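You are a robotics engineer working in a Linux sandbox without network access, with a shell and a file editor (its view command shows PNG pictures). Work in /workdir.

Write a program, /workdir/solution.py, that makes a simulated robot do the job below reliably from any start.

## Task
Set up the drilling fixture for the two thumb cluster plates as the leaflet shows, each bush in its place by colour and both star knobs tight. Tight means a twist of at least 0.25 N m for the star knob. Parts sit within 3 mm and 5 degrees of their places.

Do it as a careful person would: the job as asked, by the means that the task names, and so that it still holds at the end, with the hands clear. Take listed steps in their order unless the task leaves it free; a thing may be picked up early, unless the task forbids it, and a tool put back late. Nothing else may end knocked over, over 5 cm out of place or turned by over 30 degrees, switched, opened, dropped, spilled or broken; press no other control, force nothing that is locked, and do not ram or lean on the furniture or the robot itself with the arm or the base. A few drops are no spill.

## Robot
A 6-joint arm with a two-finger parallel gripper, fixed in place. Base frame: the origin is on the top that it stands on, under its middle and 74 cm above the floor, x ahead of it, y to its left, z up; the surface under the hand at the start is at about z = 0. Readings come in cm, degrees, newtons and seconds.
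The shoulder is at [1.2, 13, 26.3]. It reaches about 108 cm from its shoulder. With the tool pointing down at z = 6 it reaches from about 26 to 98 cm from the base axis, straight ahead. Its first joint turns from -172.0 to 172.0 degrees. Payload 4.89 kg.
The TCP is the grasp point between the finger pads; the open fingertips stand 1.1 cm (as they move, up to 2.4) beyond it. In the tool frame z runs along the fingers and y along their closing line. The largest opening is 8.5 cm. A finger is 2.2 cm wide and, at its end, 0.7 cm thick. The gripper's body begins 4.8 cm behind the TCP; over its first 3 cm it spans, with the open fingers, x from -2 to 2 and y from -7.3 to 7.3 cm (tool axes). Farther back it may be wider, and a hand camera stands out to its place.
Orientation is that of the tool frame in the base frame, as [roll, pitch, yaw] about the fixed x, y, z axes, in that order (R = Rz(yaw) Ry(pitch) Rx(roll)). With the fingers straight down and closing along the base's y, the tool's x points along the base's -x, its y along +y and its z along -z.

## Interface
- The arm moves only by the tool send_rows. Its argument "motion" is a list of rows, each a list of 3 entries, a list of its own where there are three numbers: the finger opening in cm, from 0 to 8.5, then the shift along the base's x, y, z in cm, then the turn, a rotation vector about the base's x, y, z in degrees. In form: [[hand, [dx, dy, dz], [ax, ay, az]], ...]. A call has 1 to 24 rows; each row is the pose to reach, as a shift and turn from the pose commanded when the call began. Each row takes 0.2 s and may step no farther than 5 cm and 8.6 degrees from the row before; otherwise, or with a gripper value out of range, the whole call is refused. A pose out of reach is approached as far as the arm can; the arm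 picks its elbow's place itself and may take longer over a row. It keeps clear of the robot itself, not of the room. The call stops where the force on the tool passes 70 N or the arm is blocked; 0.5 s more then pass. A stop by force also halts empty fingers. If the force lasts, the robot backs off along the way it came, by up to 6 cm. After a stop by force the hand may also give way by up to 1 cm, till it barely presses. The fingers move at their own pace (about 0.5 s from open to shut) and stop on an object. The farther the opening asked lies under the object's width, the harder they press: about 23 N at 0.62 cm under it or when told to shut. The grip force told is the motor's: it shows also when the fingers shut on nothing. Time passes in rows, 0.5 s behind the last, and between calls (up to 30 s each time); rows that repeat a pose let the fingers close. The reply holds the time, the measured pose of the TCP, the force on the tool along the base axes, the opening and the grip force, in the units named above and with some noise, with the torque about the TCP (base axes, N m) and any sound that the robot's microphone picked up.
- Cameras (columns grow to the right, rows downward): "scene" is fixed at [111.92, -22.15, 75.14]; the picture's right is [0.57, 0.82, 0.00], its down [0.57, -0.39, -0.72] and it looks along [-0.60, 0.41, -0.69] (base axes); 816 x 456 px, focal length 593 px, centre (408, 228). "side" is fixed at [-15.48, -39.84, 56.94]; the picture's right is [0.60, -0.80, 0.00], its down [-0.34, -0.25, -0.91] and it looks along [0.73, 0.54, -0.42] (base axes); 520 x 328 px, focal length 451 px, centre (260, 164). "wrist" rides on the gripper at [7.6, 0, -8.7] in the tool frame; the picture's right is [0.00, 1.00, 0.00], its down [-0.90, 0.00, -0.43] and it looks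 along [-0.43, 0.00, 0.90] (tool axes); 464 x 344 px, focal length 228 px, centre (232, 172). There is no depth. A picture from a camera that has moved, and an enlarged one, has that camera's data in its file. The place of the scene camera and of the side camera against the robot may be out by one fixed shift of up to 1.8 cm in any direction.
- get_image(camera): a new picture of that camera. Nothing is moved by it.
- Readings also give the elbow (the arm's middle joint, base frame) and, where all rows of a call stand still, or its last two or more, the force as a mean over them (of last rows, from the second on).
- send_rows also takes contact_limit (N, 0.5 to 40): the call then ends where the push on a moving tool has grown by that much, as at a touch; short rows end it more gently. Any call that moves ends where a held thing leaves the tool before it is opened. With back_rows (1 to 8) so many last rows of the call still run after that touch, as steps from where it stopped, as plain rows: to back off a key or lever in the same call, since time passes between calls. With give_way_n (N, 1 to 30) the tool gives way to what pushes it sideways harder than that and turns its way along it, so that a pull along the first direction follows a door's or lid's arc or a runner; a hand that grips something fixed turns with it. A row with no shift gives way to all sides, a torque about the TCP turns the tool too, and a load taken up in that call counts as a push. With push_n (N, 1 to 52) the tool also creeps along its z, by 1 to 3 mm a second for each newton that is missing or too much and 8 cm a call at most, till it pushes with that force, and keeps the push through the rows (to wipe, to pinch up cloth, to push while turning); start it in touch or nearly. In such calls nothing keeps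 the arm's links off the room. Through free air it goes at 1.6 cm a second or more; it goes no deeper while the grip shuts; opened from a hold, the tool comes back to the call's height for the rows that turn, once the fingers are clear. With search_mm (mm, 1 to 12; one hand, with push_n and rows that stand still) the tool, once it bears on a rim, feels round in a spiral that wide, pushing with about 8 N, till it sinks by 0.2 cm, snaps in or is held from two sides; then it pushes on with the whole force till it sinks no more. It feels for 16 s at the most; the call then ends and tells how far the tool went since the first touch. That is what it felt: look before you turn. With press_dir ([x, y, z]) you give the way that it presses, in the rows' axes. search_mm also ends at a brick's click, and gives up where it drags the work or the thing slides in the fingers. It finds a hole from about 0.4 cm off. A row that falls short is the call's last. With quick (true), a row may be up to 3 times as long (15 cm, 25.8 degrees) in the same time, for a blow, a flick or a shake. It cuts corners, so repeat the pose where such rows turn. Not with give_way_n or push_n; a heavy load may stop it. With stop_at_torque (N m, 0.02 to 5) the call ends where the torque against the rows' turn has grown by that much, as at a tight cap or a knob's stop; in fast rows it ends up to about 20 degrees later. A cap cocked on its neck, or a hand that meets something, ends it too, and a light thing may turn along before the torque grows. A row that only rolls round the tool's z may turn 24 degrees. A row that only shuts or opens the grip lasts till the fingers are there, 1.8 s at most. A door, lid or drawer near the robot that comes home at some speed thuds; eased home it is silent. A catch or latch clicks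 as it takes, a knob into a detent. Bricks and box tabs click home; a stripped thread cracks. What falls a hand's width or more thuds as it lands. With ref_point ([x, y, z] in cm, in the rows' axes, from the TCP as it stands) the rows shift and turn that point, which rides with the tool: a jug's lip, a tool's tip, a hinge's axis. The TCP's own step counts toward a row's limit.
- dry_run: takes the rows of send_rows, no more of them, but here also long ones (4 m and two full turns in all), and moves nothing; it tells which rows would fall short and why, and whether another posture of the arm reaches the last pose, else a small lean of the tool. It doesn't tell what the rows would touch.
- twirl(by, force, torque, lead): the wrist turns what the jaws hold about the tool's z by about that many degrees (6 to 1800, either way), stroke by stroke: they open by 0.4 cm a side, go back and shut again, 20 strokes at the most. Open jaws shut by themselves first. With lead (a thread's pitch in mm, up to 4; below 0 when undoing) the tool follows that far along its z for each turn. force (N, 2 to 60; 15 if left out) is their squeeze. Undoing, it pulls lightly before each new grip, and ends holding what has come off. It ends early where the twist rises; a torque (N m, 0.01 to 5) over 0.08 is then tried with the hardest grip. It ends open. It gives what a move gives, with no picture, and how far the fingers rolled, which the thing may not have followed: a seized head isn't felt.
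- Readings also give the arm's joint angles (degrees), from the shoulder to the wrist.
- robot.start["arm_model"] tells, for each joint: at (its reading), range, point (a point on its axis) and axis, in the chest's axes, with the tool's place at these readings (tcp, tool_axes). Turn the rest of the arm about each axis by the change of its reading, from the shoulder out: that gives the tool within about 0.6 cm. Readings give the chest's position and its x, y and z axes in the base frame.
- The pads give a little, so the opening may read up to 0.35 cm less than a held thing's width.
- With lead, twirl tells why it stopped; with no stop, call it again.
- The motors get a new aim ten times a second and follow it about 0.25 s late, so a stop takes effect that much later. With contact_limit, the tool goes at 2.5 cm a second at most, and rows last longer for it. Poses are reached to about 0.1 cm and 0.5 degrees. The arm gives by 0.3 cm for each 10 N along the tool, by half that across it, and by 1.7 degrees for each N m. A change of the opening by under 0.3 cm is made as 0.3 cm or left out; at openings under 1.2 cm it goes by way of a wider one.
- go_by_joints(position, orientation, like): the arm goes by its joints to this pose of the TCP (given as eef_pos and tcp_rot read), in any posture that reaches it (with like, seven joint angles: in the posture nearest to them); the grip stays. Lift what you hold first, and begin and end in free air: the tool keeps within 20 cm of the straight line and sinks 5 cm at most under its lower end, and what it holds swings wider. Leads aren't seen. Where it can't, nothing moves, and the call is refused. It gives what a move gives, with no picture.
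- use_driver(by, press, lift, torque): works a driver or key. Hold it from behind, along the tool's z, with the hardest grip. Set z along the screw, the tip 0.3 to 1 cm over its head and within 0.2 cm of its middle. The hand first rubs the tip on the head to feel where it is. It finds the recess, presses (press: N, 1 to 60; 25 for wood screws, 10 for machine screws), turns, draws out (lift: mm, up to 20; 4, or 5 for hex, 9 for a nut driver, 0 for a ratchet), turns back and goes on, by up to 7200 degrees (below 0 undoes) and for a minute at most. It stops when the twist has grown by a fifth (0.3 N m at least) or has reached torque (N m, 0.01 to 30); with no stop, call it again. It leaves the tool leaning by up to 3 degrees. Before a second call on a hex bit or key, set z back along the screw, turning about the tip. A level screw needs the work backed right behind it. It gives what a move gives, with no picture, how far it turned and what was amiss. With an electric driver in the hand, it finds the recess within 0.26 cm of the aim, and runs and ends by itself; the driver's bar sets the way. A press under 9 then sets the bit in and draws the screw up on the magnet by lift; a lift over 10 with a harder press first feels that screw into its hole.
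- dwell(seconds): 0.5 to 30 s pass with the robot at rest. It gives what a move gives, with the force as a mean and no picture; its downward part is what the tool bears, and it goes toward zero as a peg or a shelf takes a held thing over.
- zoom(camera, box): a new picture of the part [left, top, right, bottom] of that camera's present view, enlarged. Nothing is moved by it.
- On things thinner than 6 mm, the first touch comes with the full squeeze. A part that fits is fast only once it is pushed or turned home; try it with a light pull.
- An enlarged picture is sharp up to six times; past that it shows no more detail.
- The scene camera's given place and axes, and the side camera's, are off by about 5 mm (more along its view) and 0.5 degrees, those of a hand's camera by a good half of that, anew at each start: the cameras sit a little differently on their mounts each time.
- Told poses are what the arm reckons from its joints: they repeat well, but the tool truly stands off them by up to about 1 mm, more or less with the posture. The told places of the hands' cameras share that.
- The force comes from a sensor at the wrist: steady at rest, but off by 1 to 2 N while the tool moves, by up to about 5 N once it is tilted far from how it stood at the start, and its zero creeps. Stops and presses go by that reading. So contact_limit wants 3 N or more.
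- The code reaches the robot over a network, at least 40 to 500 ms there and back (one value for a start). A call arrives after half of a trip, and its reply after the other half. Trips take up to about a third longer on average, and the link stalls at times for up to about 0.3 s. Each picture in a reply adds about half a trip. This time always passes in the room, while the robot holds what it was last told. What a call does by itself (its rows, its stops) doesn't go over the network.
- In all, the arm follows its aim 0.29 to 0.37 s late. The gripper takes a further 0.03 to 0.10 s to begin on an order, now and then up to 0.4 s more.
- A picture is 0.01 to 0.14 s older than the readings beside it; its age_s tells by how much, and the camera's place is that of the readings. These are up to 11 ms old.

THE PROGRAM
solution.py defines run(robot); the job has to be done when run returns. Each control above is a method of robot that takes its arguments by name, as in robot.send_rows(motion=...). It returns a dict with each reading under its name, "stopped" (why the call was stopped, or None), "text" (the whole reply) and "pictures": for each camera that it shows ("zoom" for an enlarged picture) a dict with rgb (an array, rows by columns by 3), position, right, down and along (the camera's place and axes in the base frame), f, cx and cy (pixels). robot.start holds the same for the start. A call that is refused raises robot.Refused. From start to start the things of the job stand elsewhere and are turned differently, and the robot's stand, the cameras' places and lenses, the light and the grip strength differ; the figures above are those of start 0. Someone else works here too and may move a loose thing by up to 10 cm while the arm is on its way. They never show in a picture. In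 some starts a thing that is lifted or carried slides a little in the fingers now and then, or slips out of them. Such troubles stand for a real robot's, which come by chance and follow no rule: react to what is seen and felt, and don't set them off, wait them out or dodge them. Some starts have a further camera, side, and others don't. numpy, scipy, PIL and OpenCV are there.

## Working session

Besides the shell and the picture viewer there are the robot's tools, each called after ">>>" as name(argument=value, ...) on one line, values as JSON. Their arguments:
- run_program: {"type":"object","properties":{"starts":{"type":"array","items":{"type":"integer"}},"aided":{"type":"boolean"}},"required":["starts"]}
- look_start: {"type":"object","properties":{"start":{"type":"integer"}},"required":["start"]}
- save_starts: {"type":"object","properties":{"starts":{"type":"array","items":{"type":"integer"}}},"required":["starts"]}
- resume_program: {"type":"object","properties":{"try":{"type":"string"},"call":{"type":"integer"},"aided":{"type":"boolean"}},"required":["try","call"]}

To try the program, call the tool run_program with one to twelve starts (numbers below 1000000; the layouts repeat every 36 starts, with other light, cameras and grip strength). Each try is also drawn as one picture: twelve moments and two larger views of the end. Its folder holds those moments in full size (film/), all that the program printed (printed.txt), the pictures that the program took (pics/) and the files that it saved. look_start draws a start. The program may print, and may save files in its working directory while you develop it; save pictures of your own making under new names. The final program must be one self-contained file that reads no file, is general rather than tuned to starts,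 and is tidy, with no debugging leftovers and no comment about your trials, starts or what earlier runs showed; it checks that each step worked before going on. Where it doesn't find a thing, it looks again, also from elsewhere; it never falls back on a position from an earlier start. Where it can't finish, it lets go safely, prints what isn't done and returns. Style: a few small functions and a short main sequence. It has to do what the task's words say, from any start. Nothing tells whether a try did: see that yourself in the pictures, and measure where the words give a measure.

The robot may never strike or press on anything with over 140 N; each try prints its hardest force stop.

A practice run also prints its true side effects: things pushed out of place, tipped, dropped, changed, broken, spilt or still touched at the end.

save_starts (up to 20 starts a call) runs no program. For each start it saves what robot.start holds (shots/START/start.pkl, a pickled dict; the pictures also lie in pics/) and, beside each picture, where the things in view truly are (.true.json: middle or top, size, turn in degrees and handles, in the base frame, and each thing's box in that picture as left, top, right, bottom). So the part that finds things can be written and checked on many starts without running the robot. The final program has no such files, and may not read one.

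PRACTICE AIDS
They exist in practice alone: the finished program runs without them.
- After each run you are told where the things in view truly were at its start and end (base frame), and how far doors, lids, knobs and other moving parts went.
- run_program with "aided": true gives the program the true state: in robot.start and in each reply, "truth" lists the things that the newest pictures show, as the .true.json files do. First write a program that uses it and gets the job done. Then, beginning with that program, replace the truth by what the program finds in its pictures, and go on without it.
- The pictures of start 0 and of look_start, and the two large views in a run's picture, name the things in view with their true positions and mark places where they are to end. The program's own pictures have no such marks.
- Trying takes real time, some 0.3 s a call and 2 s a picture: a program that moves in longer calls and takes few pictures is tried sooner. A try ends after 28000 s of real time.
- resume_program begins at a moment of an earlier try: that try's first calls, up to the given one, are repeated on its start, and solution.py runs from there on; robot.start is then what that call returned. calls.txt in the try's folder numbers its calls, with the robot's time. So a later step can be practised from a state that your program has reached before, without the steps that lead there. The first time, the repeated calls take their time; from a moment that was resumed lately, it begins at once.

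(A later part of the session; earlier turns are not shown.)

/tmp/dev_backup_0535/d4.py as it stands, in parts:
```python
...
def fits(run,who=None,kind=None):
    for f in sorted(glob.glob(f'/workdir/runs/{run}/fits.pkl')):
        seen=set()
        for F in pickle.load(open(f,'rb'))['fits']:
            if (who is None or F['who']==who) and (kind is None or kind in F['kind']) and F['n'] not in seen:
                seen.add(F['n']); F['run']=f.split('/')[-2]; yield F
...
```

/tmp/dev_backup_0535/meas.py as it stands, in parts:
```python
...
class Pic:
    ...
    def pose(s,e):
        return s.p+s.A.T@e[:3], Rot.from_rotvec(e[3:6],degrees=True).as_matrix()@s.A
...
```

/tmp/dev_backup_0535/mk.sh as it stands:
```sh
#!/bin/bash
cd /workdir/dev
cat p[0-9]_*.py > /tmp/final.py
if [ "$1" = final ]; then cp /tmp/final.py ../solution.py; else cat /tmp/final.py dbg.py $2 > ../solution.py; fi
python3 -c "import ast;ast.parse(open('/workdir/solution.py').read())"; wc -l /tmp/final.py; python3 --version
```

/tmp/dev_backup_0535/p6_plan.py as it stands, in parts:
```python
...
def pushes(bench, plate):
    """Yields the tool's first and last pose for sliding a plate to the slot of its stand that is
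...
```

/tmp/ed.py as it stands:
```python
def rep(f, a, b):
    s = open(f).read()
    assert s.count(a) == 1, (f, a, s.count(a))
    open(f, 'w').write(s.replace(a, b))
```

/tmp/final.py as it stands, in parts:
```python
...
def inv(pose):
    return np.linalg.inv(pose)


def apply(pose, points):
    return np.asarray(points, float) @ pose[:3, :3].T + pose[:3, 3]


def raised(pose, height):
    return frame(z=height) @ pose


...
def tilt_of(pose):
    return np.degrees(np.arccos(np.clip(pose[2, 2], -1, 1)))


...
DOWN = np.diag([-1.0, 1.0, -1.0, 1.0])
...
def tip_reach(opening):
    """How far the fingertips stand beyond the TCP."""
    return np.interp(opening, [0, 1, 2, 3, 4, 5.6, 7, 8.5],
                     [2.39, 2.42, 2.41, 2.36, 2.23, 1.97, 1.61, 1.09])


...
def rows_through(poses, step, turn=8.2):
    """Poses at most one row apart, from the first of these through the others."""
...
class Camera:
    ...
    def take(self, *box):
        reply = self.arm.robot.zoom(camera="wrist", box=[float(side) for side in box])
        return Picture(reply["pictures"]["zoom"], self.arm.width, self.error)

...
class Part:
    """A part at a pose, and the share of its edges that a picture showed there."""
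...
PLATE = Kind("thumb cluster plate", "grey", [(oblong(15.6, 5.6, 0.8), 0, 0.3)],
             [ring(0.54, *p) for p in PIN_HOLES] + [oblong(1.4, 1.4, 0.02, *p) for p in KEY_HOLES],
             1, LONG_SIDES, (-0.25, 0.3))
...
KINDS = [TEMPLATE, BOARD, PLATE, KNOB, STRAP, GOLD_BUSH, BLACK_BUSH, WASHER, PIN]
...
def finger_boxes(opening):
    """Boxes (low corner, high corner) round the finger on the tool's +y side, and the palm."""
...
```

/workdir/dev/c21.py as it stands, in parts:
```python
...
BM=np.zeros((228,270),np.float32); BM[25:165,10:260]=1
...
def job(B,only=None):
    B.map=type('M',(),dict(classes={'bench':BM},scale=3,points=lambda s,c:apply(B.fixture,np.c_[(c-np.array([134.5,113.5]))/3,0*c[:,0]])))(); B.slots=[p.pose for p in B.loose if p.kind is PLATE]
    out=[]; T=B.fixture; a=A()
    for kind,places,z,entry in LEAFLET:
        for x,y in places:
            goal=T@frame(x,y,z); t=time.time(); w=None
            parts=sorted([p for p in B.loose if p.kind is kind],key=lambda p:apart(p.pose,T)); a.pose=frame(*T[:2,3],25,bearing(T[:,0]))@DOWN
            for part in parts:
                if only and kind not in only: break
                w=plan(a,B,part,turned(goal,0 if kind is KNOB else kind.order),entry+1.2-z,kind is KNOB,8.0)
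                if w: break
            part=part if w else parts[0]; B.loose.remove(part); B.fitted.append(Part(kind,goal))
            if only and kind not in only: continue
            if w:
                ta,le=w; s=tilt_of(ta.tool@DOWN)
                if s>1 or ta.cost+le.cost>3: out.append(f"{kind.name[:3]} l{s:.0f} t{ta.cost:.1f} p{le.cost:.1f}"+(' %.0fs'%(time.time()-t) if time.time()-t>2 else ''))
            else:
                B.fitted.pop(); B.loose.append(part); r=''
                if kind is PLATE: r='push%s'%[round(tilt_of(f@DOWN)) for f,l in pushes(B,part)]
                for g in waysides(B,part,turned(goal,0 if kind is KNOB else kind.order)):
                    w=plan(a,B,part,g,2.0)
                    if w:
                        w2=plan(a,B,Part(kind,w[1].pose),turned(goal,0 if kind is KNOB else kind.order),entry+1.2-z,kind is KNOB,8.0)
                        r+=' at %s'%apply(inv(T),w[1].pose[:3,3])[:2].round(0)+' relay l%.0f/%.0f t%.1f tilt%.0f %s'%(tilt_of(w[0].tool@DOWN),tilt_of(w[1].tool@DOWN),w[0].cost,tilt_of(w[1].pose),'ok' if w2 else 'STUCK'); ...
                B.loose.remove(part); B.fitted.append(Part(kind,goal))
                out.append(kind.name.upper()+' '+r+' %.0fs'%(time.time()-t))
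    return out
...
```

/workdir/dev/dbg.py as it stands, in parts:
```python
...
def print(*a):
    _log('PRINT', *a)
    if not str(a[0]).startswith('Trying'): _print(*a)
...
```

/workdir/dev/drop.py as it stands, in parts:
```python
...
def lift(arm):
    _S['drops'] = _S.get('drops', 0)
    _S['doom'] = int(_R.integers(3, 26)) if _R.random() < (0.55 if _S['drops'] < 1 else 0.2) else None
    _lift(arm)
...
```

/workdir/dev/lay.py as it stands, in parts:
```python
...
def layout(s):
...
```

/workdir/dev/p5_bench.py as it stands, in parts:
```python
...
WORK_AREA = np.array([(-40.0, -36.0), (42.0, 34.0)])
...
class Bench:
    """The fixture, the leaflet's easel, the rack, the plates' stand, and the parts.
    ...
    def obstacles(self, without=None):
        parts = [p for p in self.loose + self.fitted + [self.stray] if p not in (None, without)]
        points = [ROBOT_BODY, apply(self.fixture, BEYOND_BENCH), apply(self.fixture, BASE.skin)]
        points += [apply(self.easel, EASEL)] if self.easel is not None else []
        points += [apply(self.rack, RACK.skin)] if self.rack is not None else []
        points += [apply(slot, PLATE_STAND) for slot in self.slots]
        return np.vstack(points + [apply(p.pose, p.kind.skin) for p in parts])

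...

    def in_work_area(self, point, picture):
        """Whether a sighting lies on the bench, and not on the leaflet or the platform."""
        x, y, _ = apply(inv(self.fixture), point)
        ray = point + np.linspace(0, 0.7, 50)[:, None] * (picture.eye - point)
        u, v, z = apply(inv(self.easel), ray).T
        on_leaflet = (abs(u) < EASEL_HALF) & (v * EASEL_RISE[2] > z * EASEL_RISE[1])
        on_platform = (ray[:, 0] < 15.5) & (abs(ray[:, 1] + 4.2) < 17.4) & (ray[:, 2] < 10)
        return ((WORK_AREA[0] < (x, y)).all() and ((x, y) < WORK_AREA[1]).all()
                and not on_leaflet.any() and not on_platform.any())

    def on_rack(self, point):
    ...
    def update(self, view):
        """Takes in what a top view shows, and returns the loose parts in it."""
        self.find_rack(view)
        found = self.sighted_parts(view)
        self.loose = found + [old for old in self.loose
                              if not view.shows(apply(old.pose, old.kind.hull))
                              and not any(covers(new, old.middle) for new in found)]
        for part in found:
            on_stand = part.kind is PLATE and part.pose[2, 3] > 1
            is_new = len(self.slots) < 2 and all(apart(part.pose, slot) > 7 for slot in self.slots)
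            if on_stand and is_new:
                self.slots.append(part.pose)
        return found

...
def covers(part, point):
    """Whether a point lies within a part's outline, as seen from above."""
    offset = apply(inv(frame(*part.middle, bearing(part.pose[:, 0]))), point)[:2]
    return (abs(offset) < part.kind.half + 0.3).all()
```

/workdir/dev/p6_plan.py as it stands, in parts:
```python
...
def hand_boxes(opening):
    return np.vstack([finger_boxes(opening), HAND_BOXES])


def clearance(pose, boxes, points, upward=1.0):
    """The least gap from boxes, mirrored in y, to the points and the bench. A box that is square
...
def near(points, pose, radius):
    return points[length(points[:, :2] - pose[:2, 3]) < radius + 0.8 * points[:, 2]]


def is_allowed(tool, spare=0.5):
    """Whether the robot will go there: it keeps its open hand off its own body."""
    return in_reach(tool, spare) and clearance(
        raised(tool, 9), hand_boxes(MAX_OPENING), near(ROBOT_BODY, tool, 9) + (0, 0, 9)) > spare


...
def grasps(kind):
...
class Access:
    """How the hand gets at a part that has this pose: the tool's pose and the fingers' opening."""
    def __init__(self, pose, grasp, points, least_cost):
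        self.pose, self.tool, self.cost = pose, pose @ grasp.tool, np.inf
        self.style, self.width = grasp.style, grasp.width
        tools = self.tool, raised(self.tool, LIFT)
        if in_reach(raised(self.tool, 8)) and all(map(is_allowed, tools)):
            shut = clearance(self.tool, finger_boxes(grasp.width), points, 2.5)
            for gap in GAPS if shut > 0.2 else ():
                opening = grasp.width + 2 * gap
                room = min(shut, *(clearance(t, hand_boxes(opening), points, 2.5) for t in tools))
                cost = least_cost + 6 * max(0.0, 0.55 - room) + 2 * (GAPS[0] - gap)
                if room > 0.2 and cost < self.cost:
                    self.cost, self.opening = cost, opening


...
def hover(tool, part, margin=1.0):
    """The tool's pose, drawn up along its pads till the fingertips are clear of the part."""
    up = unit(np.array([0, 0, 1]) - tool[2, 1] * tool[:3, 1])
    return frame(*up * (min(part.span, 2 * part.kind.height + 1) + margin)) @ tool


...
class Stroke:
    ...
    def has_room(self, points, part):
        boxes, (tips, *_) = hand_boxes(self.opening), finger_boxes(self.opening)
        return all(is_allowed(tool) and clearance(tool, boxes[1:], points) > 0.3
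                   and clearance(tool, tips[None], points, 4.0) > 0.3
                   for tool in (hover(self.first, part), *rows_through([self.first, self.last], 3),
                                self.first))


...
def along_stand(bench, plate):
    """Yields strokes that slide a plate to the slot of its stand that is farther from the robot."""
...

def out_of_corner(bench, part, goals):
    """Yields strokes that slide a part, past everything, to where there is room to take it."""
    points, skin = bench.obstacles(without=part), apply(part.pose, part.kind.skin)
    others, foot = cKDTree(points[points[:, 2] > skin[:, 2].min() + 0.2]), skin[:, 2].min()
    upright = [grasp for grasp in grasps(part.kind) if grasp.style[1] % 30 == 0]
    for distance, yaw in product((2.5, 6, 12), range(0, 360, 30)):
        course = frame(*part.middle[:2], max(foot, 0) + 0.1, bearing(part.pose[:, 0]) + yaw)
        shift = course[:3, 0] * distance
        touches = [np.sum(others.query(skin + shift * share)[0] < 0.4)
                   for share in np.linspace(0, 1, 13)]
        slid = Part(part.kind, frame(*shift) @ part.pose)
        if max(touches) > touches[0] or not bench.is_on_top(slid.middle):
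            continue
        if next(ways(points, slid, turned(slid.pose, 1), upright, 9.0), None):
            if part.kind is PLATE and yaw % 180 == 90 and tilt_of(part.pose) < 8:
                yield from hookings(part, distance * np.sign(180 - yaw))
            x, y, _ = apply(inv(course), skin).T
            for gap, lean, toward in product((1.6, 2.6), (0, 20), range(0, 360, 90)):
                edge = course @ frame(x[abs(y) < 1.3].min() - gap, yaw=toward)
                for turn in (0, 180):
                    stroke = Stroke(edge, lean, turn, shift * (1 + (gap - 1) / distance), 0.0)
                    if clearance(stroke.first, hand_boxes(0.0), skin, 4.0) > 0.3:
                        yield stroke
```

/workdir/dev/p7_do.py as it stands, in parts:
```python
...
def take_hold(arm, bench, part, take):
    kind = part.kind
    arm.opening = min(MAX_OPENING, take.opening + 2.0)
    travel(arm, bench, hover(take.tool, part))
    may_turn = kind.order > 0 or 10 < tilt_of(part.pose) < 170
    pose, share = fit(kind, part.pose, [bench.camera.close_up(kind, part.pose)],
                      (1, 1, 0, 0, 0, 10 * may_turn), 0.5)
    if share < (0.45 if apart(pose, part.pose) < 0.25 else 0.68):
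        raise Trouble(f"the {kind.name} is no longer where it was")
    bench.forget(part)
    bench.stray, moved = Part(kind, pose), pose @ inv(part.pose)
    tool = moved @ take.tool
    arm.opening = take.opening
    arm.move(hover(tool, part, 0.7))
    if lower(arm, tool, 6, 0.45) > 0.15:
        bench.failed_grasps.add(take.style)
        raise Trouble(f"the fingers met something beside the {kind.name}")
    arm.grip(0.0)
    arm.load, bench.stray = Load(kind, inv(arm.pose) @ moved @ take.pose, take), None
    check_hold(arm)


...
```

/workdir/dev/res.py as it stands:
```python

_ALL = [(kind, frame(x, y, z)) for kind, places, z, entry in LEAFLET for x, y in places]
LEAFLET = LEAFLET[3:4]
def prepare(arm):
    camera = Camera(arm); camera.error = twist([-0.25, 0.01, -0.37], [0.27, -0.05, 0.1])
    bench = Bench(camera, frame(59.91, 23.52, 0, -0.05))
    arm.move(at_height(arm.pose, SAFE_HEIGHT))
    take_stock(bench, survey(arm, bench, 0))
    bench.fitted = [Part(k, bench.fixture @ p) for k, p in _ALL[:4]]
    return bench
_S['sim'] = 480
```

```bash
cd /workdir/dev; cat > /tmp/e1.py <<'E'
from ed import rep
f='/workdir/dev/p6_plan.py'
rep(f,'def out_of_corner(bench, part, goals):','def out_of_corner(bench, part):')
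rep(f,'not bench.is_on_top(slid.middle):','not bench.lies_under(skin + shift):')
rep(f,'''        boxes, (tips, *_) = hand_boxes(self.opening), finger_boxes(self.opening)
        return all(is_allowed(tool) and clearance(tool, boxes[1:], points) > 0.3
                   and clearance(tool, tips[None], points, 4.0) > 0.3
                   for tool in (hover(self.first, part), *rows_through([self.first, self.last], 3),
                                self.first))
''','''        boxes = hand_boxes(self.opening)
        return all(is_allowed(tool) and clearance(tool, boxes[1:], points) > 0.3
                   and clearance(tool, boxes[:1], points, 4.0) > 0.3
                   for tool in rows_through([hover(self.first, part), self.first, self.last], 2))
''')
rep('/workdir/dev/p7_do.py','out_of_corner(bench, part, goals)','out_of_corner(bench, part)')
f='/workdir/dev/p5_bench.py'
rep(f,'''    def in_work_area(self, point, picture):
        """Whether a sighting lies on the bench, and not on the leaflet or the platform."""
        x, y, _ = apply(inv(self.fixture), point)
''','''    def lies_under(self, points):
        spots = apply(inv(self.fixture), points)[..., :2]
        return ((WORK_AREA[0] < spots) & (spots < WORK_AREA[1])).all()

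    def in_work_area(self, point, picture):
        """Whether a sighting lies on the bench, and not on the leaflet or the platform."""
''')
rep(f,'''        return ((WORK_AREA[0] < (x, y)).all() and ((x, y) < WORK_AREA[1]).all()
                and not on_leaflet.any() and not on_platform.any())
''','''        return self.lies_under(point) and not on_leaflet.any() and not on_platform.any()
''')
rep('/workdir/dev/c21.py',"[round(tilt_of(f@DOWN)) for f,l in pushes(B,part)]","[round(tilt_of(k.first@DOWN)) for k in along_stand(B,part) if k.has_room(B.obstacles(without=part),part)]")
E
PYTHONPATH=/tmp python3 /tmp/e1.py; python3 - <<'E'
from c21 import *
for s in (12,21,24,29): print(s,job(layout(s),[PLATE]))
E
./mk.sh dev res.py
```

```text
12 ['thu l18 t0.7 p2.3', 'THUMB CLUSTER PLATE push[42, 42, 48, 48, 36, 36, 42, 42, 48, 48, 36, 36, 54, 42, 42, 48, 48, 36, 36, 54] 3s']
21 ['thu l18 t1.0 p2.4', 'THUMB CLUSTER PLATE push[42, 42, 48, 36, 36, 54, 42, 42, 48, 48, 36, 36, 54, 42, 42, 48, 48, 36, 36, 54] at [ -3. -16.] relay l48/48 t3.0 tilt0 ok 2s']
24 ['thu l24 t0.9 p2.8', 'THUMB CLUSTER PLATE push[42, 42, 48, 48, 42, 42, 48, 48, 54, 42, 42, 48, 48, 54] 3s']
29 ['thu l12 t0.4 p1.8', 'THUMB CLUSTER PLATE push[42, 42, 48, 48, 36, 36, 54, 42, 42, 48, 48, 36, 36, 54, 42, 42, 48, 48, 36, 36, 54] at [-15.  12.] relay l36/36 t2.3 tilt0 ok 2s']
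1745 /tmp/final.py
Python 3.13.15
```

>>> resume_program(try="runs/038_start64", call=175)

```text
start 64: the program ran to its end; ended at 484 s after 118 calls; force stops 0; side effects: none; picture: runs/040_start64/film.png
truly, at the start (base frame, cm): backing board middle [42.7, 37.7, 0.5], turned -178.0 degrees; thumb cluster plate middle [35.0, 17.5, 1.6], turned 5.0 degrees; thumb cluster plate middle [34.1, 26.6, 1.6], turned 7.0 degrees; drill template middle [67.6, 36.4, 0.5], turned -5.0 degrees; wide drill bush middle [66.9, 9.4, 1.0], turned -126.0 degrees; narrow drill bush middle [74.9, 30.3, 1.0], turned -3.0 degrees; narrow drill bush middle [91.9, 20.3, 1.6], turned 0.0 degrees; wide drill bush middle [79.2, 8.3, 1.0], turned -46.0 degrees; locating pin middle [79.9, 24.7, 3.0], turned 0.0 degrees; clamp strap middle [94.1, 45.3, 0.5], turned -69.0 degrees; clamp washer middle [87.9, 24.7, 2.2], turned 0.0 degrees; locating pin middle [83.9, 24.7, 3.0], turned 0.0 degrees; clamp strap middle [82.8, 37.5, 0.5], turned 107.0 degrees; clamp washer middle [91.9, 24.7, 2.2], turned 0.0 degrees; star knob middle [91.0, 34.9, 1.3], turned 102.0 degrees; star knob middle [97.9, 36.4, 1.3], turned -128.0 degrees
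truly, at the end (base frame, cm): backing board middle [59.9, 23.5, 2.3], turned 0.0 degrees; thumb cluster plate middle [59.9, 23.6, 2.9], turned 0.0 degrees; thumb cluster plate middle [73.1, 13.8, 0.2], turned -2.0 degrees; drill template middle [67.6, 36.4, 0.5], turned -5.0 degrees; wide drill bush middle [66.9, 9.4, 1.0], turned -126.0 degrees; narrow drill bush middle [74.9, 30.3, 1.0], turned -3.0 degrees; narrow drill bush middle [91.9, 20.3, 1.6], turned 0.0 degrees; wide drill bush middle [79.2, 8.3, 1.0], turned -46.0 degrees; locating pin middle [54.3, 24.9, 2.8], turned 1.0 degrees; clamp strap middle [94.1, 45.3, 0.5], turned -69.0 degrees; clamp washer middle [87.9, 24.7, 2.2], turned 0.0 degrees; locating pin middle [65.3, 22.2, 2.8], turned 5.0 degrees; clamp strap middle [82.8, 37.5, 0.5], turned 107.0 degrees; clamp washer middle [91.9, 24.7, 2.2], turned 0.0 degrees; star knob middle [91.0, 34.9, 1.3], turned 102.0 degrees; star knob middle [97.9, 36.4, 1.3], turned -128.0 degrees
^^^^^^^^^^^^^^^^^^^^^^^^^^^^^^^^^^^^^^^^^^^^^^^^^^^^^^^^^^^^^^^^^^^^^^^^
  File "solution.py", line 1300, in travel
    if not go_to(arm, bench, goal):
           ~~~~~^^^^^^^^^^^^^^^^^^
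  File "solution.py", line 1777, in g
    r = f(*a, **k); after(r, a, _tm.process_time() - t); return r
  File "solution.py", line 1292, in go_to
    if arm.can_follow(*path):
       ~~~~~~~~~~~~~~^^^^^^^
  File "solution.py", line 214, in can_follow
    return "fall short" not in self.robot.dry_run(motion=self.motion(rows))["text"]
                               ~~~~~~~~~~~~~~~~~~^^^^^^^^^^^^^^^^^^^^^^^^^^
  File "solution.py", line 1762, in g
    if _tm.time() - _T0 > _S.get('wall', 4200) or _S.get('t', 0) > _S.get('sim', 2400): raise RuntimeError('dev guard')
                                                                                        ^^^^^^^^^^^^^^^^^^^^^^^^^^^^^^^
RuntimeError: dev guard

t=484 retries=0 hunts=4 rss=281MB
```

```bash
cd /workdir; cut -c1-260 runs/040_start64/log.txt
```

```text
 274.2 c22       fit standing_pins locating pin share 0.52 d [-0.19 -0.03  0.  ] rot [0. 0. 0.]
 274.2 c22   stock 11 [('drill template', [7.7, 12.8, 0.0]), ('thumb cluster plate', [1.1, -9.3, -0.0]), ('star knob', [38.0, 12.9, 0.0]), ('star knob', [31.1, 11.4, 0.0]), ('clamp strap', [34.2, 21.7, 0.0]), ('clamp strap', [22.9, 14.0, 0.0]), ('gold bush', [
 286.3 c27     near [('thumb cluster plate', [1.1, -9.2, 0.0], 1.0), ('gold bush', [7.1, -14.1, 0.0], 0.9)]
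 286.3 c27     plan thumb cluster plate [ 1.12 -9.24  0.  ] tilt 0 to [0. 0. 3.] 0 cpu 0.8 dry 0 None
 286.3 c27     plan thumb cluster plate [ 1.12 -9.24  0.  ] tilt 0 to [ -5.17 -16.17   0.  ] 0 cpu 0.9 dry 0 None
 286.3 c27     plan thumb cluster plate [ 1.12 -9.24  0.  ] tilt 0 to [-13.83 -15.83   0.  ] 0 cpu 1.0 dry 0 None
 286.3 c27     plan thumb cluster plate [ 1.12 -9.24  0.  ] tilt 0 to [ -0.5 -23.5   0. ] 0 cpu 0.9 dry 0 None
 286.3 c27     plan thumb cluster plate [ 1.12 -9.24  0.  ] tilt 0 to [ -9.17 -23.17   0.  ] 0 cpu 0.9 dry 0 None
 286.3 c27     plan thumb cluster plate [ 1.12 -9.24  0.  ] tilt 0 to [0. 0. 3.] 0 cpu 1.0 dry 0 None
 306.1 c33       lower missing -0.08 w 0.00
 315.0 c36     shove thumb cluster plate True cpu 1.6
 331.8 c49     HUNT thumb cluster plate at [13.71 -9.64  2.  ] cpu 12 ('mid', array([73.1 , 13.78,  0.09]), 'fx', array([13.2 , -9.73,  0.09]), 'tilt 0 share 1.00') truth []
 331.8 c49     plan thumb cluster plate [13.2  -9.73 -0.06] tilt 0 to [0. 0. 3.] 0 cpu 0.6 dry 0 None
 331.8 c49     plan thumb cluster plate [13.2  -9.73 -0.06] tilt 0 to [ -5.17 -16.17   0.  ] 0 cpu 0.8 dry 0 None
 331.8 c49     plan thumb cluster plate [13.2  -9.73 -0.06] tilt 0 to [ -0.5 -23.5   0. ] 0 cpu 0.8 dry 0 None
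 331.8 c49     plan thumb cluster plate [13.2  -9.73 -0.06] tilt 0 to [ 12.5  -25.17   0.  ] 0 cpu 0.9 dry 0 None
 331.8 c49     plan thumb cluster plate [13.2  -9.73 -0.06] tilt 0 to [-13.83 -15.83   0.  ] 0 cpu 0.8 dry 0 None
 331.8 c49     plan thumb cluster plate [13.2  -9.73 -0.06] tilt 0 to [0. 0. 3.] 0 cpu 0.9 dry 0 None
 331.8 c49     shove thumb cluster plate False cpu 1.6
 377.8 c73       fit standing_pins locating pin share 0.39 d [-0.24 -0.08  0.  ] rot [ 0.  0. -0.]
 377.8 c73   stock 11 [('drill template', [7.7, 12.8, 0.0]), ('thumb cluster plate', [13.2, -9.8, 0.0]), ('star knob', [38.0, 12.9, 0.0]), ('star knob', [31.1, 11.4, 0.0]), ('clamp strap', [34.2, 21.6, 0.0]), ('clamp strap', [22.8, 13.9, 0.0]), ('gold bush', [
 389.4 c78       fit standing_pins locating pin share 0.22 d [0.04 0.12 0.  ] rot [ 0.  0. -0.]
 389.4 c78     near [('thumb cluster plate', [13.2, -9.7, 0.0], 1.0), ('gold bush', [7.1, -14.1, 0.0], 0.88), ('gold bush', [19.3, -15.2, 0.0], 0.88), ('black bush', [15.0, 6.8, 0.0], 0.93), ('locating pin', [20.0, 1.2, 0.6], 0.22)]
 389.4 c78     plan thumb cluster plate [13.19 -9.68  0.  ] tilt 0 to [0. 0. 3.] 0 cpu 0.6 dry 0 None
 389.4 c78     plan thumb cluster plate [13.19 -9.68  0.  ] tilt 0 to [ -5.17 -15.83   0.  ] 0 cpu 0.9 dry 0 None
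 389.4 c78     plan thumb cluster plate [13.19 -9.68  0.  ] tilt 0 to [ -0.83 -23.5    0.  ] 0 cpu 0.9 dry 0 None
 389.4 c78     plan thumb cluster plate [13.19 -9.68  0.  ] tilt 0 to [ 12.17 -25.5    0.  ] 0 cpu 0.9 dry 0 None
 389.4 c78     plan thumb cluster plate [13.19 -9.68  0.  ] tilt 0 to [-13.17 -16.5    0.  ] 0 cpu 0.9 dry 0 None
 389.4 c78     plan thumb cluster plate [13.19 -9.68  0.  ] tilt 0 to [0. 0. 3.] 0 cpu 0.9 dry 0 None
 389.4 c78     shove thumb cluster plate False cpu 5.9
 422.5 c93     HUNT thumb cluster plate at [-38.01   8.41   2.  ] cpu 8 None truth []
 445.5 c106    HUNT thumb cluster plate at [-25.38  -1.66   2.  ] cpu 10 None truth []
 469.6 c117    HUNT thumb cluster plate at [26.1  -1.01  2.  ] cpu 13 None truth []
 484.1 c118  Traceback (most recent call last):
  File "solution.py", line 1815, in run
    _run(_Robot(robot))
    ~~~~^^^^^^^^^^^^^^^
  File "solution.py", line 1741, in run
    do_step(arm, bench, kind, bench.fixture @ place, entry)
    ~~~~~~~^^^^^^^^^^^^^^^^^^^^^^^^^^^^^^^^^^^^^^^^^^^^^^^^
  File "solution.py", line 1777, in g
    r = f(*a, **k); after(r, a, _tm.process_time() - t); return r
  File "solution.py", line 1720, in do_step
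    done = bring(arm, bench, kind, goal, entry)
  File "solution.py", line 1666, in bring
    for part in locate(arm, bench, kind):
                ~~~~~~^^^^^^^^^^^^^^^^^^
  File "solution.py", line 1464, in locate
    take_stock(bench, survey(arm, bench, shift))
                      ~~~~~~^^^^^^^^^^^^^^^^^^^
  File "solution.py", line 1355, in survey
    withdraw(arm, bench)
    ~~~~~~~~^^^^^^^^^^^^
  File "solution.py", line 1306, in withdraw
    travel(arm, bench, drawn_in(bench.fixture @ frame(0, -8, SAFE_HEIGHT - 6) @ DOWN, 0))
    ~~~~~~^^^^^^^^^^^^^^^^^^^^^^^^^^^^^^^^^^^^^^^^^^^^^^^^^^^^^^^^^^^^^^^^^^^^^^^^^^^^^^^
  File "solution.py", line 1300, in travel
    if not go_to(arm, bench, goal):
           ~~~~~^^^^^^^^^^^^^^^^^^
  File "solution.py", line 1777, in g
    r = f(*a, **k); after(r, a, _tm.process_time() - t); return r
  File "solution.py", line 1292, in go_to
    if arm.can_follow(*path):
       ~~~~~~~~~~~~~~^^^^^^^
  File "solution.py", line 214, in can_follow
    return "fall short" not in self.robot.dry_run(motion=self.motion(rows))["text"]
                               ~~~~~~~~~~~~~~~~~~^^^^^^^^^^^^^^^^^^^^^^^^^^
  File "solution.py", line 1762, in g
    if _tm.time() - _T0 > _S.get('wall', 4200) or _S.get('t', 0) > _S.get('sim', 2400): raise RuntimeError('dev guard')
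                                                                                        ^^^^^^^^^^^^^^^^^^^^^^^^^^^^^^^
RuntimeError: dev guard
```

```bash
cd /workdir/dev; cat > c40.py <<'E'
from c21 import *
def load(run,i=-1):
    D=pickle.load(open(f'/workdir/runs/{run}/fits.pkl','rb')); H=D['hunts'][i]; K={k.name:k for k in KINDS}
    B=Bench(None,H['fixture']); B.easel,B.rack,B.slots=H['easel'],H['rack'],H['slots']
    B.loose=[Part(K[n],p) for n,p in H['loose']]; B.fitted=[Part(K[n],p) for n,p in H['fitted']]
    B.map=type('M',(),dict(classes={'bench':BM},scale=3,points=lambda s,c:apply(B.fixture,np.c_[(c-np.array([134.5,113.5]))/3,0*c[:,0]])))()
    return B
if __name__=='__main__':
    B=load('040_start64',1); T=B.fixture
    part=[p for p in B.loose if p.kind is PLATE][0]; pts=B.obstacles(without=part)
    print([(p.kind.name,apply(inv(T),p.pose[:3,3]).round(1).tolist()) for p in B.loose],B.slots)
    for g in grasps(PLATE):
        if g.style[1]==0 and g.style[0][0]==0:
            a=Access(part.pose,g,near(pts,part.pose,11),0)
            if a.cost<99: print(g.style,round(g.cost,1),round(a.cost,1),a.opening,g.drop,g.tool[2,3]-tip_reach(5.6))
    print(sorted({(round(g.tool[2,3]-tip_reach(5.6),3),round(g.hold,2)) for g in grasps(PLATE) if g.style[1:]==(0,0)}))
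E
python3 c40.py
```

```text
[('thumb cluster plate', [13.2, -9.7, 0.0]), ('gold bush', [7.1, -14.1, 0.0]), ('gold bush', [19.3, -15.2, 0.0]), ('black bush', [15.0, 6.8, 0.0]), ('locating pin', [20.0, 1.2, 0.6]), ('drill template', [7.7, 12.8, 0.0]), ('star knob', [38.0, 12.9, 0.0]), ('star knob', [31.1, 11.4, 0.0]), ('clamp strap', [34.2, 21.6, 0.0]), ('clamp strap', [22.8, 13.9, 0.0]), ('black bush', [32.0, -3.2, 0.6]), ('clamp washer', [32.0, 1.2, 2.0]), ('clamp washer', [28.0, 1.2, 2.0])] []
((0, 5.6, 7), 0, -3) 5.3 2.5 6.199999999999999 0.06000000000000005 0.09000000000000008
((0, 5.6, 7), 0, -2) 4.6 2.5 6.199999999999999 0.06000000000000005 0.09000000000000008
((0, 5.6, 7), 0, -1) 3.9 2.5 6.199999999999999 0.06000000000000005 0.09000000000000008
((0, 5.6, 7), 0, 0) 3.2 2.5 6.199999999999999 0.06000000000000005 0.09000000000000008
((0, 5.6, 7), 0, 1) 3.9 1.9 6.8 0.06000000000000005 0.09000000000000008
((0, 5.6, 7), 0, 2) 4.6 1.9 6.8 0.06000000000000005 0.09000000000000008
((0, 5.6, 7), 0, 3) 5.3 1.9 6.8 0.06000000000000005 0.09000000000000008
((0, 5.6, 7), 0, 4) 6.0 2.5 6.199999999999999 0.06000000000000005 0.09000000000000008
[(np.float64(-0.27), np.float64(1.0)), (np.float64(-0.15), np.float64(0.79)), (np.float64(-0.03), np.float64(0.57)), (np.float64(0.09), np.float64(0.36))]
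```

```bash
cd /workdir/dev; sed -n 228,275p p4_see.py
```

```text
    """For each row of shift and turn about a point, the matrix that makes it."""
    moves = np.tile(np.eye(4), (len(changes), 1, 1))
    moves[:, :3, :3] = Rotation.from_rotvec(changes[:, 3:], degrees=True).as_matrix()
    moves[:, :3, 3] = point + changes[:, :3] - moves[:, :3, :3] @ point
    return moves


def rough_poses(kind, rests, evidence, supports, count=12):
    """The likeliest poses of a part that rests, in one of these ways, on one of these points."""
    origin, found = supports.mean(0), []
    moves = moves_about(origin, np.c_[supports - origin, np.zeros_like(supports)])
    for rest in rests:
        period = 360 if rest[0] % 180 else 360 // (kind.order or 360)
        for yaw in range(0, period, 6 if kind.radius > 5 else 12):
            pose = stance(kind, origin, origin[2], yaw, rest)
            votes = sum(e.votes(pose, moves, 5 if kind.radius > 5 else 2) for e in evidence)
            found += [(votes[i], moves[i] @ pose) for i in np.argsort(-votes)[:20]]
    poses = []
    for _, pose in sorted(found, key=lambda item: -item[0]):
        if len(poses) < count and not any(is_alike(kind, pose, other) for other in poses):
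            poses.append(pose)
    return poses


def is_alike(kind, a, b):
    turn = length(turn_of(inv(a) @ b)) if kind.order == 1 else tilt_of(inv(a) @ b)
    shift = length(apply(a, kind.middle) - apply(b, kind.middle))
    return shift < 0.5 + kind.radius / 4 and turn < 22


def refine(kind, pose, evidence, may_tilt):
    """Improves a rough pose by ever narrower random trials, and then by a fit to the edges."""
    random, long = np.random.default_rng(0), kind.radius > 5
    spread = np.array([0.25, 0.25, 0.4, 14 * may_tilt, 14 * may_tilt, 8])
    spread *= np.repeat([1 + 1.5 * long, 1 - long / 3], 3)
    for slack in (5, 5, 5, 4, 4, 3, 3, 2, 2, 1) if long else (3, 3, 2, 2, 2, 1, 1):
        changes, middle = random.normal(0, spread, (500, 6)), apply(pose, kind.middle)
        votes = sum(e.votes(pose, moves_about(middle, changes), slack) for e in evidence)
        best = changes[np.argsort(-votes)[:20]]
        pose = moves_about(middle, best.mean(0)[None])[0] @ pose
        spread = 0.3 * spread + 0.7 * best.std(0)
    freedom = (0.3, 0.3, 0.3, 5 * may_tilt, 5 * may_tilt, 5)
    pose, share = fit(kind, pose, [e.picture for e in evidence], freedom, 0.2)
    votes = np.mean([e.votes(pose, np.eye(4)[None], 1) for e in evidence])
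    return Part(kind, pose, share), share / 2 + votes - 0.05 * may_tilt
```

```bash
cd /workdir/dev; cat > /tmp/e1.py <<'E'
from ed import rep
rep('/workdir/dev/p4_see.py','''freedom, 0.2)
    votes =''','''freedom, 0.2)
    foot = min(pose[2, 3], apply(pose, kind.hull)[:, 2].min())
    pose = raised(pose, -foot) if foot < 0.15 else pose         # it rests on the bench
    votes =''')
rep('/workdir/dev/p5_bench.py','''        for part in found:
            on_stand =''','''        for part in found:
            if self.stray and self.stray.kind is part.kind and covers(part, self.stray.middle):
                self.stray = None
            on_stand =''')
E
PYTHONPATH=/tmp python3 /tmp/e1.py; ./mk.sh dev res.py
```

```text
1749 /tmp/final.py
Python 3.13.15
```

>>> resume_program(try="runs/038_start64", call=175)

```text
start 64: the program ran to its end; ended at 415 s after 93 calls; force stops 0; side effects: none; picture: runs/041_start64/film.png
truly, at the start (base frame, cm): backing board middle [42.7, 37.7, 0.5], turned -178.0 degrees; thumb cluster plate middle [35.0, 17.5, 1.6], turned 5.0 degrees; thumb cluster plate middle [34.1, 26.6, 1.6], turned 7.0 degrees; drill template middle [67.6, 36.4, 0.5], turned -5.0 degrees; wide drill bush middle [66.9, 9.4, 1.0], turned -126.0 degrees; narrow drill bush middle [74.9, 30.3, 1.0], turned -3.0 degrees; narrow drill bush middle [91.9, 20.3, 1.6], turned 0.0 degrees; wide drill bush middle [79.2, 8.3, 1.0], turned -46.0 degrees; locating pin middle [79.9, 24.7, 3.0], turned 0.0 degrees; clamp strap middle [94.1, 45.3, 0.5], turned -69.0 degrees; clamp washer middle [87.9, 24.7, 2.2], turned 0.0 degrees; locating pin middle [83.9, 24.7, 3.0], turned 0.0 degrees; clamp strap middle [82.8, 37.5, 0.5], turned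 107.0 degrees; clamp washer middle [91.9, 24.7, 2.2], turned 0.0 degrees; star knob middle [91.0, 34.9, 1.3], turned 102.0 degrees; star knob middle [97.9, 36.4, 1.3], turned -128.0 degrees
truly, at the end (base frame, cm): backing board middle [59.9, 23.5, 2.3], turned 0.0 degrees; thumb cluster plate middle [59.9, 23.6, 2.9], turned 0.0 degrees; thumb cluster plate middle [60.0, 23.6, 3.2], turned 0.0 degrees; drill template middle [67.6, 36.4, 0.5], turned -5.0 degrees; wide drill bush middle [66.9, 9.4, 1.0], turned -126.0 degrees; narrow drill bush middle [74.9, 30.3, 1.0], turned -3.0 degrees; narrow drill bush middle [91.9, 20.3, 1.6], turned 0.0 degrees; wide drill bush middle [79.2, 8.3, 1.0], turned -46.0 degrees; locating pin middle [54.3, 24.9, 2.8], turned 0.0 degrees; clamp strap middle [94.1, 45.3, 0.5], turned -69.0 degrees; clamp washer middle [87.9, 24.7, 2.2], turned 0.0 degrees; locating pin middle [65.3, 22.3, 2.8], turned 5.0 degrees; clamp strap middle [82.8, 37.5, 0.5], turned 107.0 degrees; clamp washer middle [91.9, 24.7, 2.2], turned 0.0 degrees; star knob middle [91.0, 34.9, 1.3], turned 102.0 degrees; star knob middle [97.9, 36.4, 1.3], turned -128.0 degrees
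t=415 retries=1 hunts=2 rss=290MB
```

```bash
cd /workdir; cut -c1-260 runs/041_start64/log.txt | tail -n +9
```

```text
 285.2 c27     plan thumb cluster plate [ 1.11 -9.27  0.  ] tilt 0 to [0. 0. 3.] 0 cpu 0.8 dry 0 None
 303.6 c33       lower missing 0.08 w 0.00
 312.5 c36     shove thumb cluster plate True cpu 1.4
 329.1 c49     HUNT thumb cluster plate at [13.7  -9.67  2.  ] cpu 10 ('mid', array([73.17, 13.9 ,  0.15]), 'fx', array([13.27, -9.61,  0.15]), 'tilt 0 share 1.00') truth []
 329.1 c50     plan thumb cluster plate [13.27 -9.61  0.  ] tilt 0 to [0. 0. 3.] 0 cpu 0.7 dry 0 slant 0/0 tool [-0.    0.    2.06] take 2.6/6.20 leave 1.1/6.80
 346.1 c54       fit take_hold thumb cluster plate share 1.00 d [-0.01 -0.02  0.  ] rot [0.   0.   0.02]
 349.5 c56       lower missing 0.03 w 6.24
 351.6 c57   PRINT Trying again: the thumb cluster plate is not in the hand.
 372.6 c72     HUNT thumb cluster plate at [13.25 -9.64  2.  ] cpu 11 ('mid', array([73.19, 13.88,  0.15]), 'fx', array([13.29, -9.62,  0.15]), 'tilt 0 share 1.00') truth []
 372.6 c73     plan thumb cluster plate [13.29 -9.62  0.  ] tilt 0 to [0. 0. 3.] 0 cpu 0.7 dry 0 slant 0/0 tool [0.   0.   2.06] take 2.6/6.20 leave 1.1/6.80
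 391.1 c77       fit take_hold thumb cluster plate share 0.99 d [-0.05 -0.02  0.  ] rot [0.   0.   0.04]
 394.5 c79       lower missing -0.08 w 6.24
 403.2 c86       fit look_in_hand thumb cluster plate share 0.89 d [-0.06 -0.04  0.  ] rot [-0.    0.   -0.02]
 403.2 c86       fit look_in_hand thumb cluster plate share 0.97 d [-0.03 -0.04 -0.07] rot [-0.08 -0.31 -0.06]
 409.3 c89       lower missing 0.05 w 5.61
 412.5 c92       fit is_seen_at thumb cluster plate share 0.87 d [0.05 0.05 0.  ] rot [0.   0.   0.24]
 412.5 c92   DONE thumb cluster plate
```

```bash
cd /workdir/dev; cat > /tmp/e1.py <<'E'
from ed import rep
rep('/workdir/dev/p6_plan.py','''        self.style, self.width = grasp.style, grasp.width
''','''        self.style, self.width, self.hold = grasp.style, grasp.width, grasp.hold
''')
rep('/workdir/dev/p7_do.py','''    tool = moved @ take.tool
''','''    # To pinch a thin part that lies flat, the fingertips go right down to what it lies on.
    tool = raised(moved @ take.tool, -0.1 if kind.height < 0.5 and take.hold < 0.5 else 0.0)
''')
E
PYTHONPATH=/tmp python3 /tmp/e1.py; sed -i 's/0.55 if/0.7 if/; s/integers(3, 26)/integers(6, 26)/' drop.py; ./mk.sh dev drop.py
```

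```text
1750 /tmp/final.py
Python 3.13.15
```

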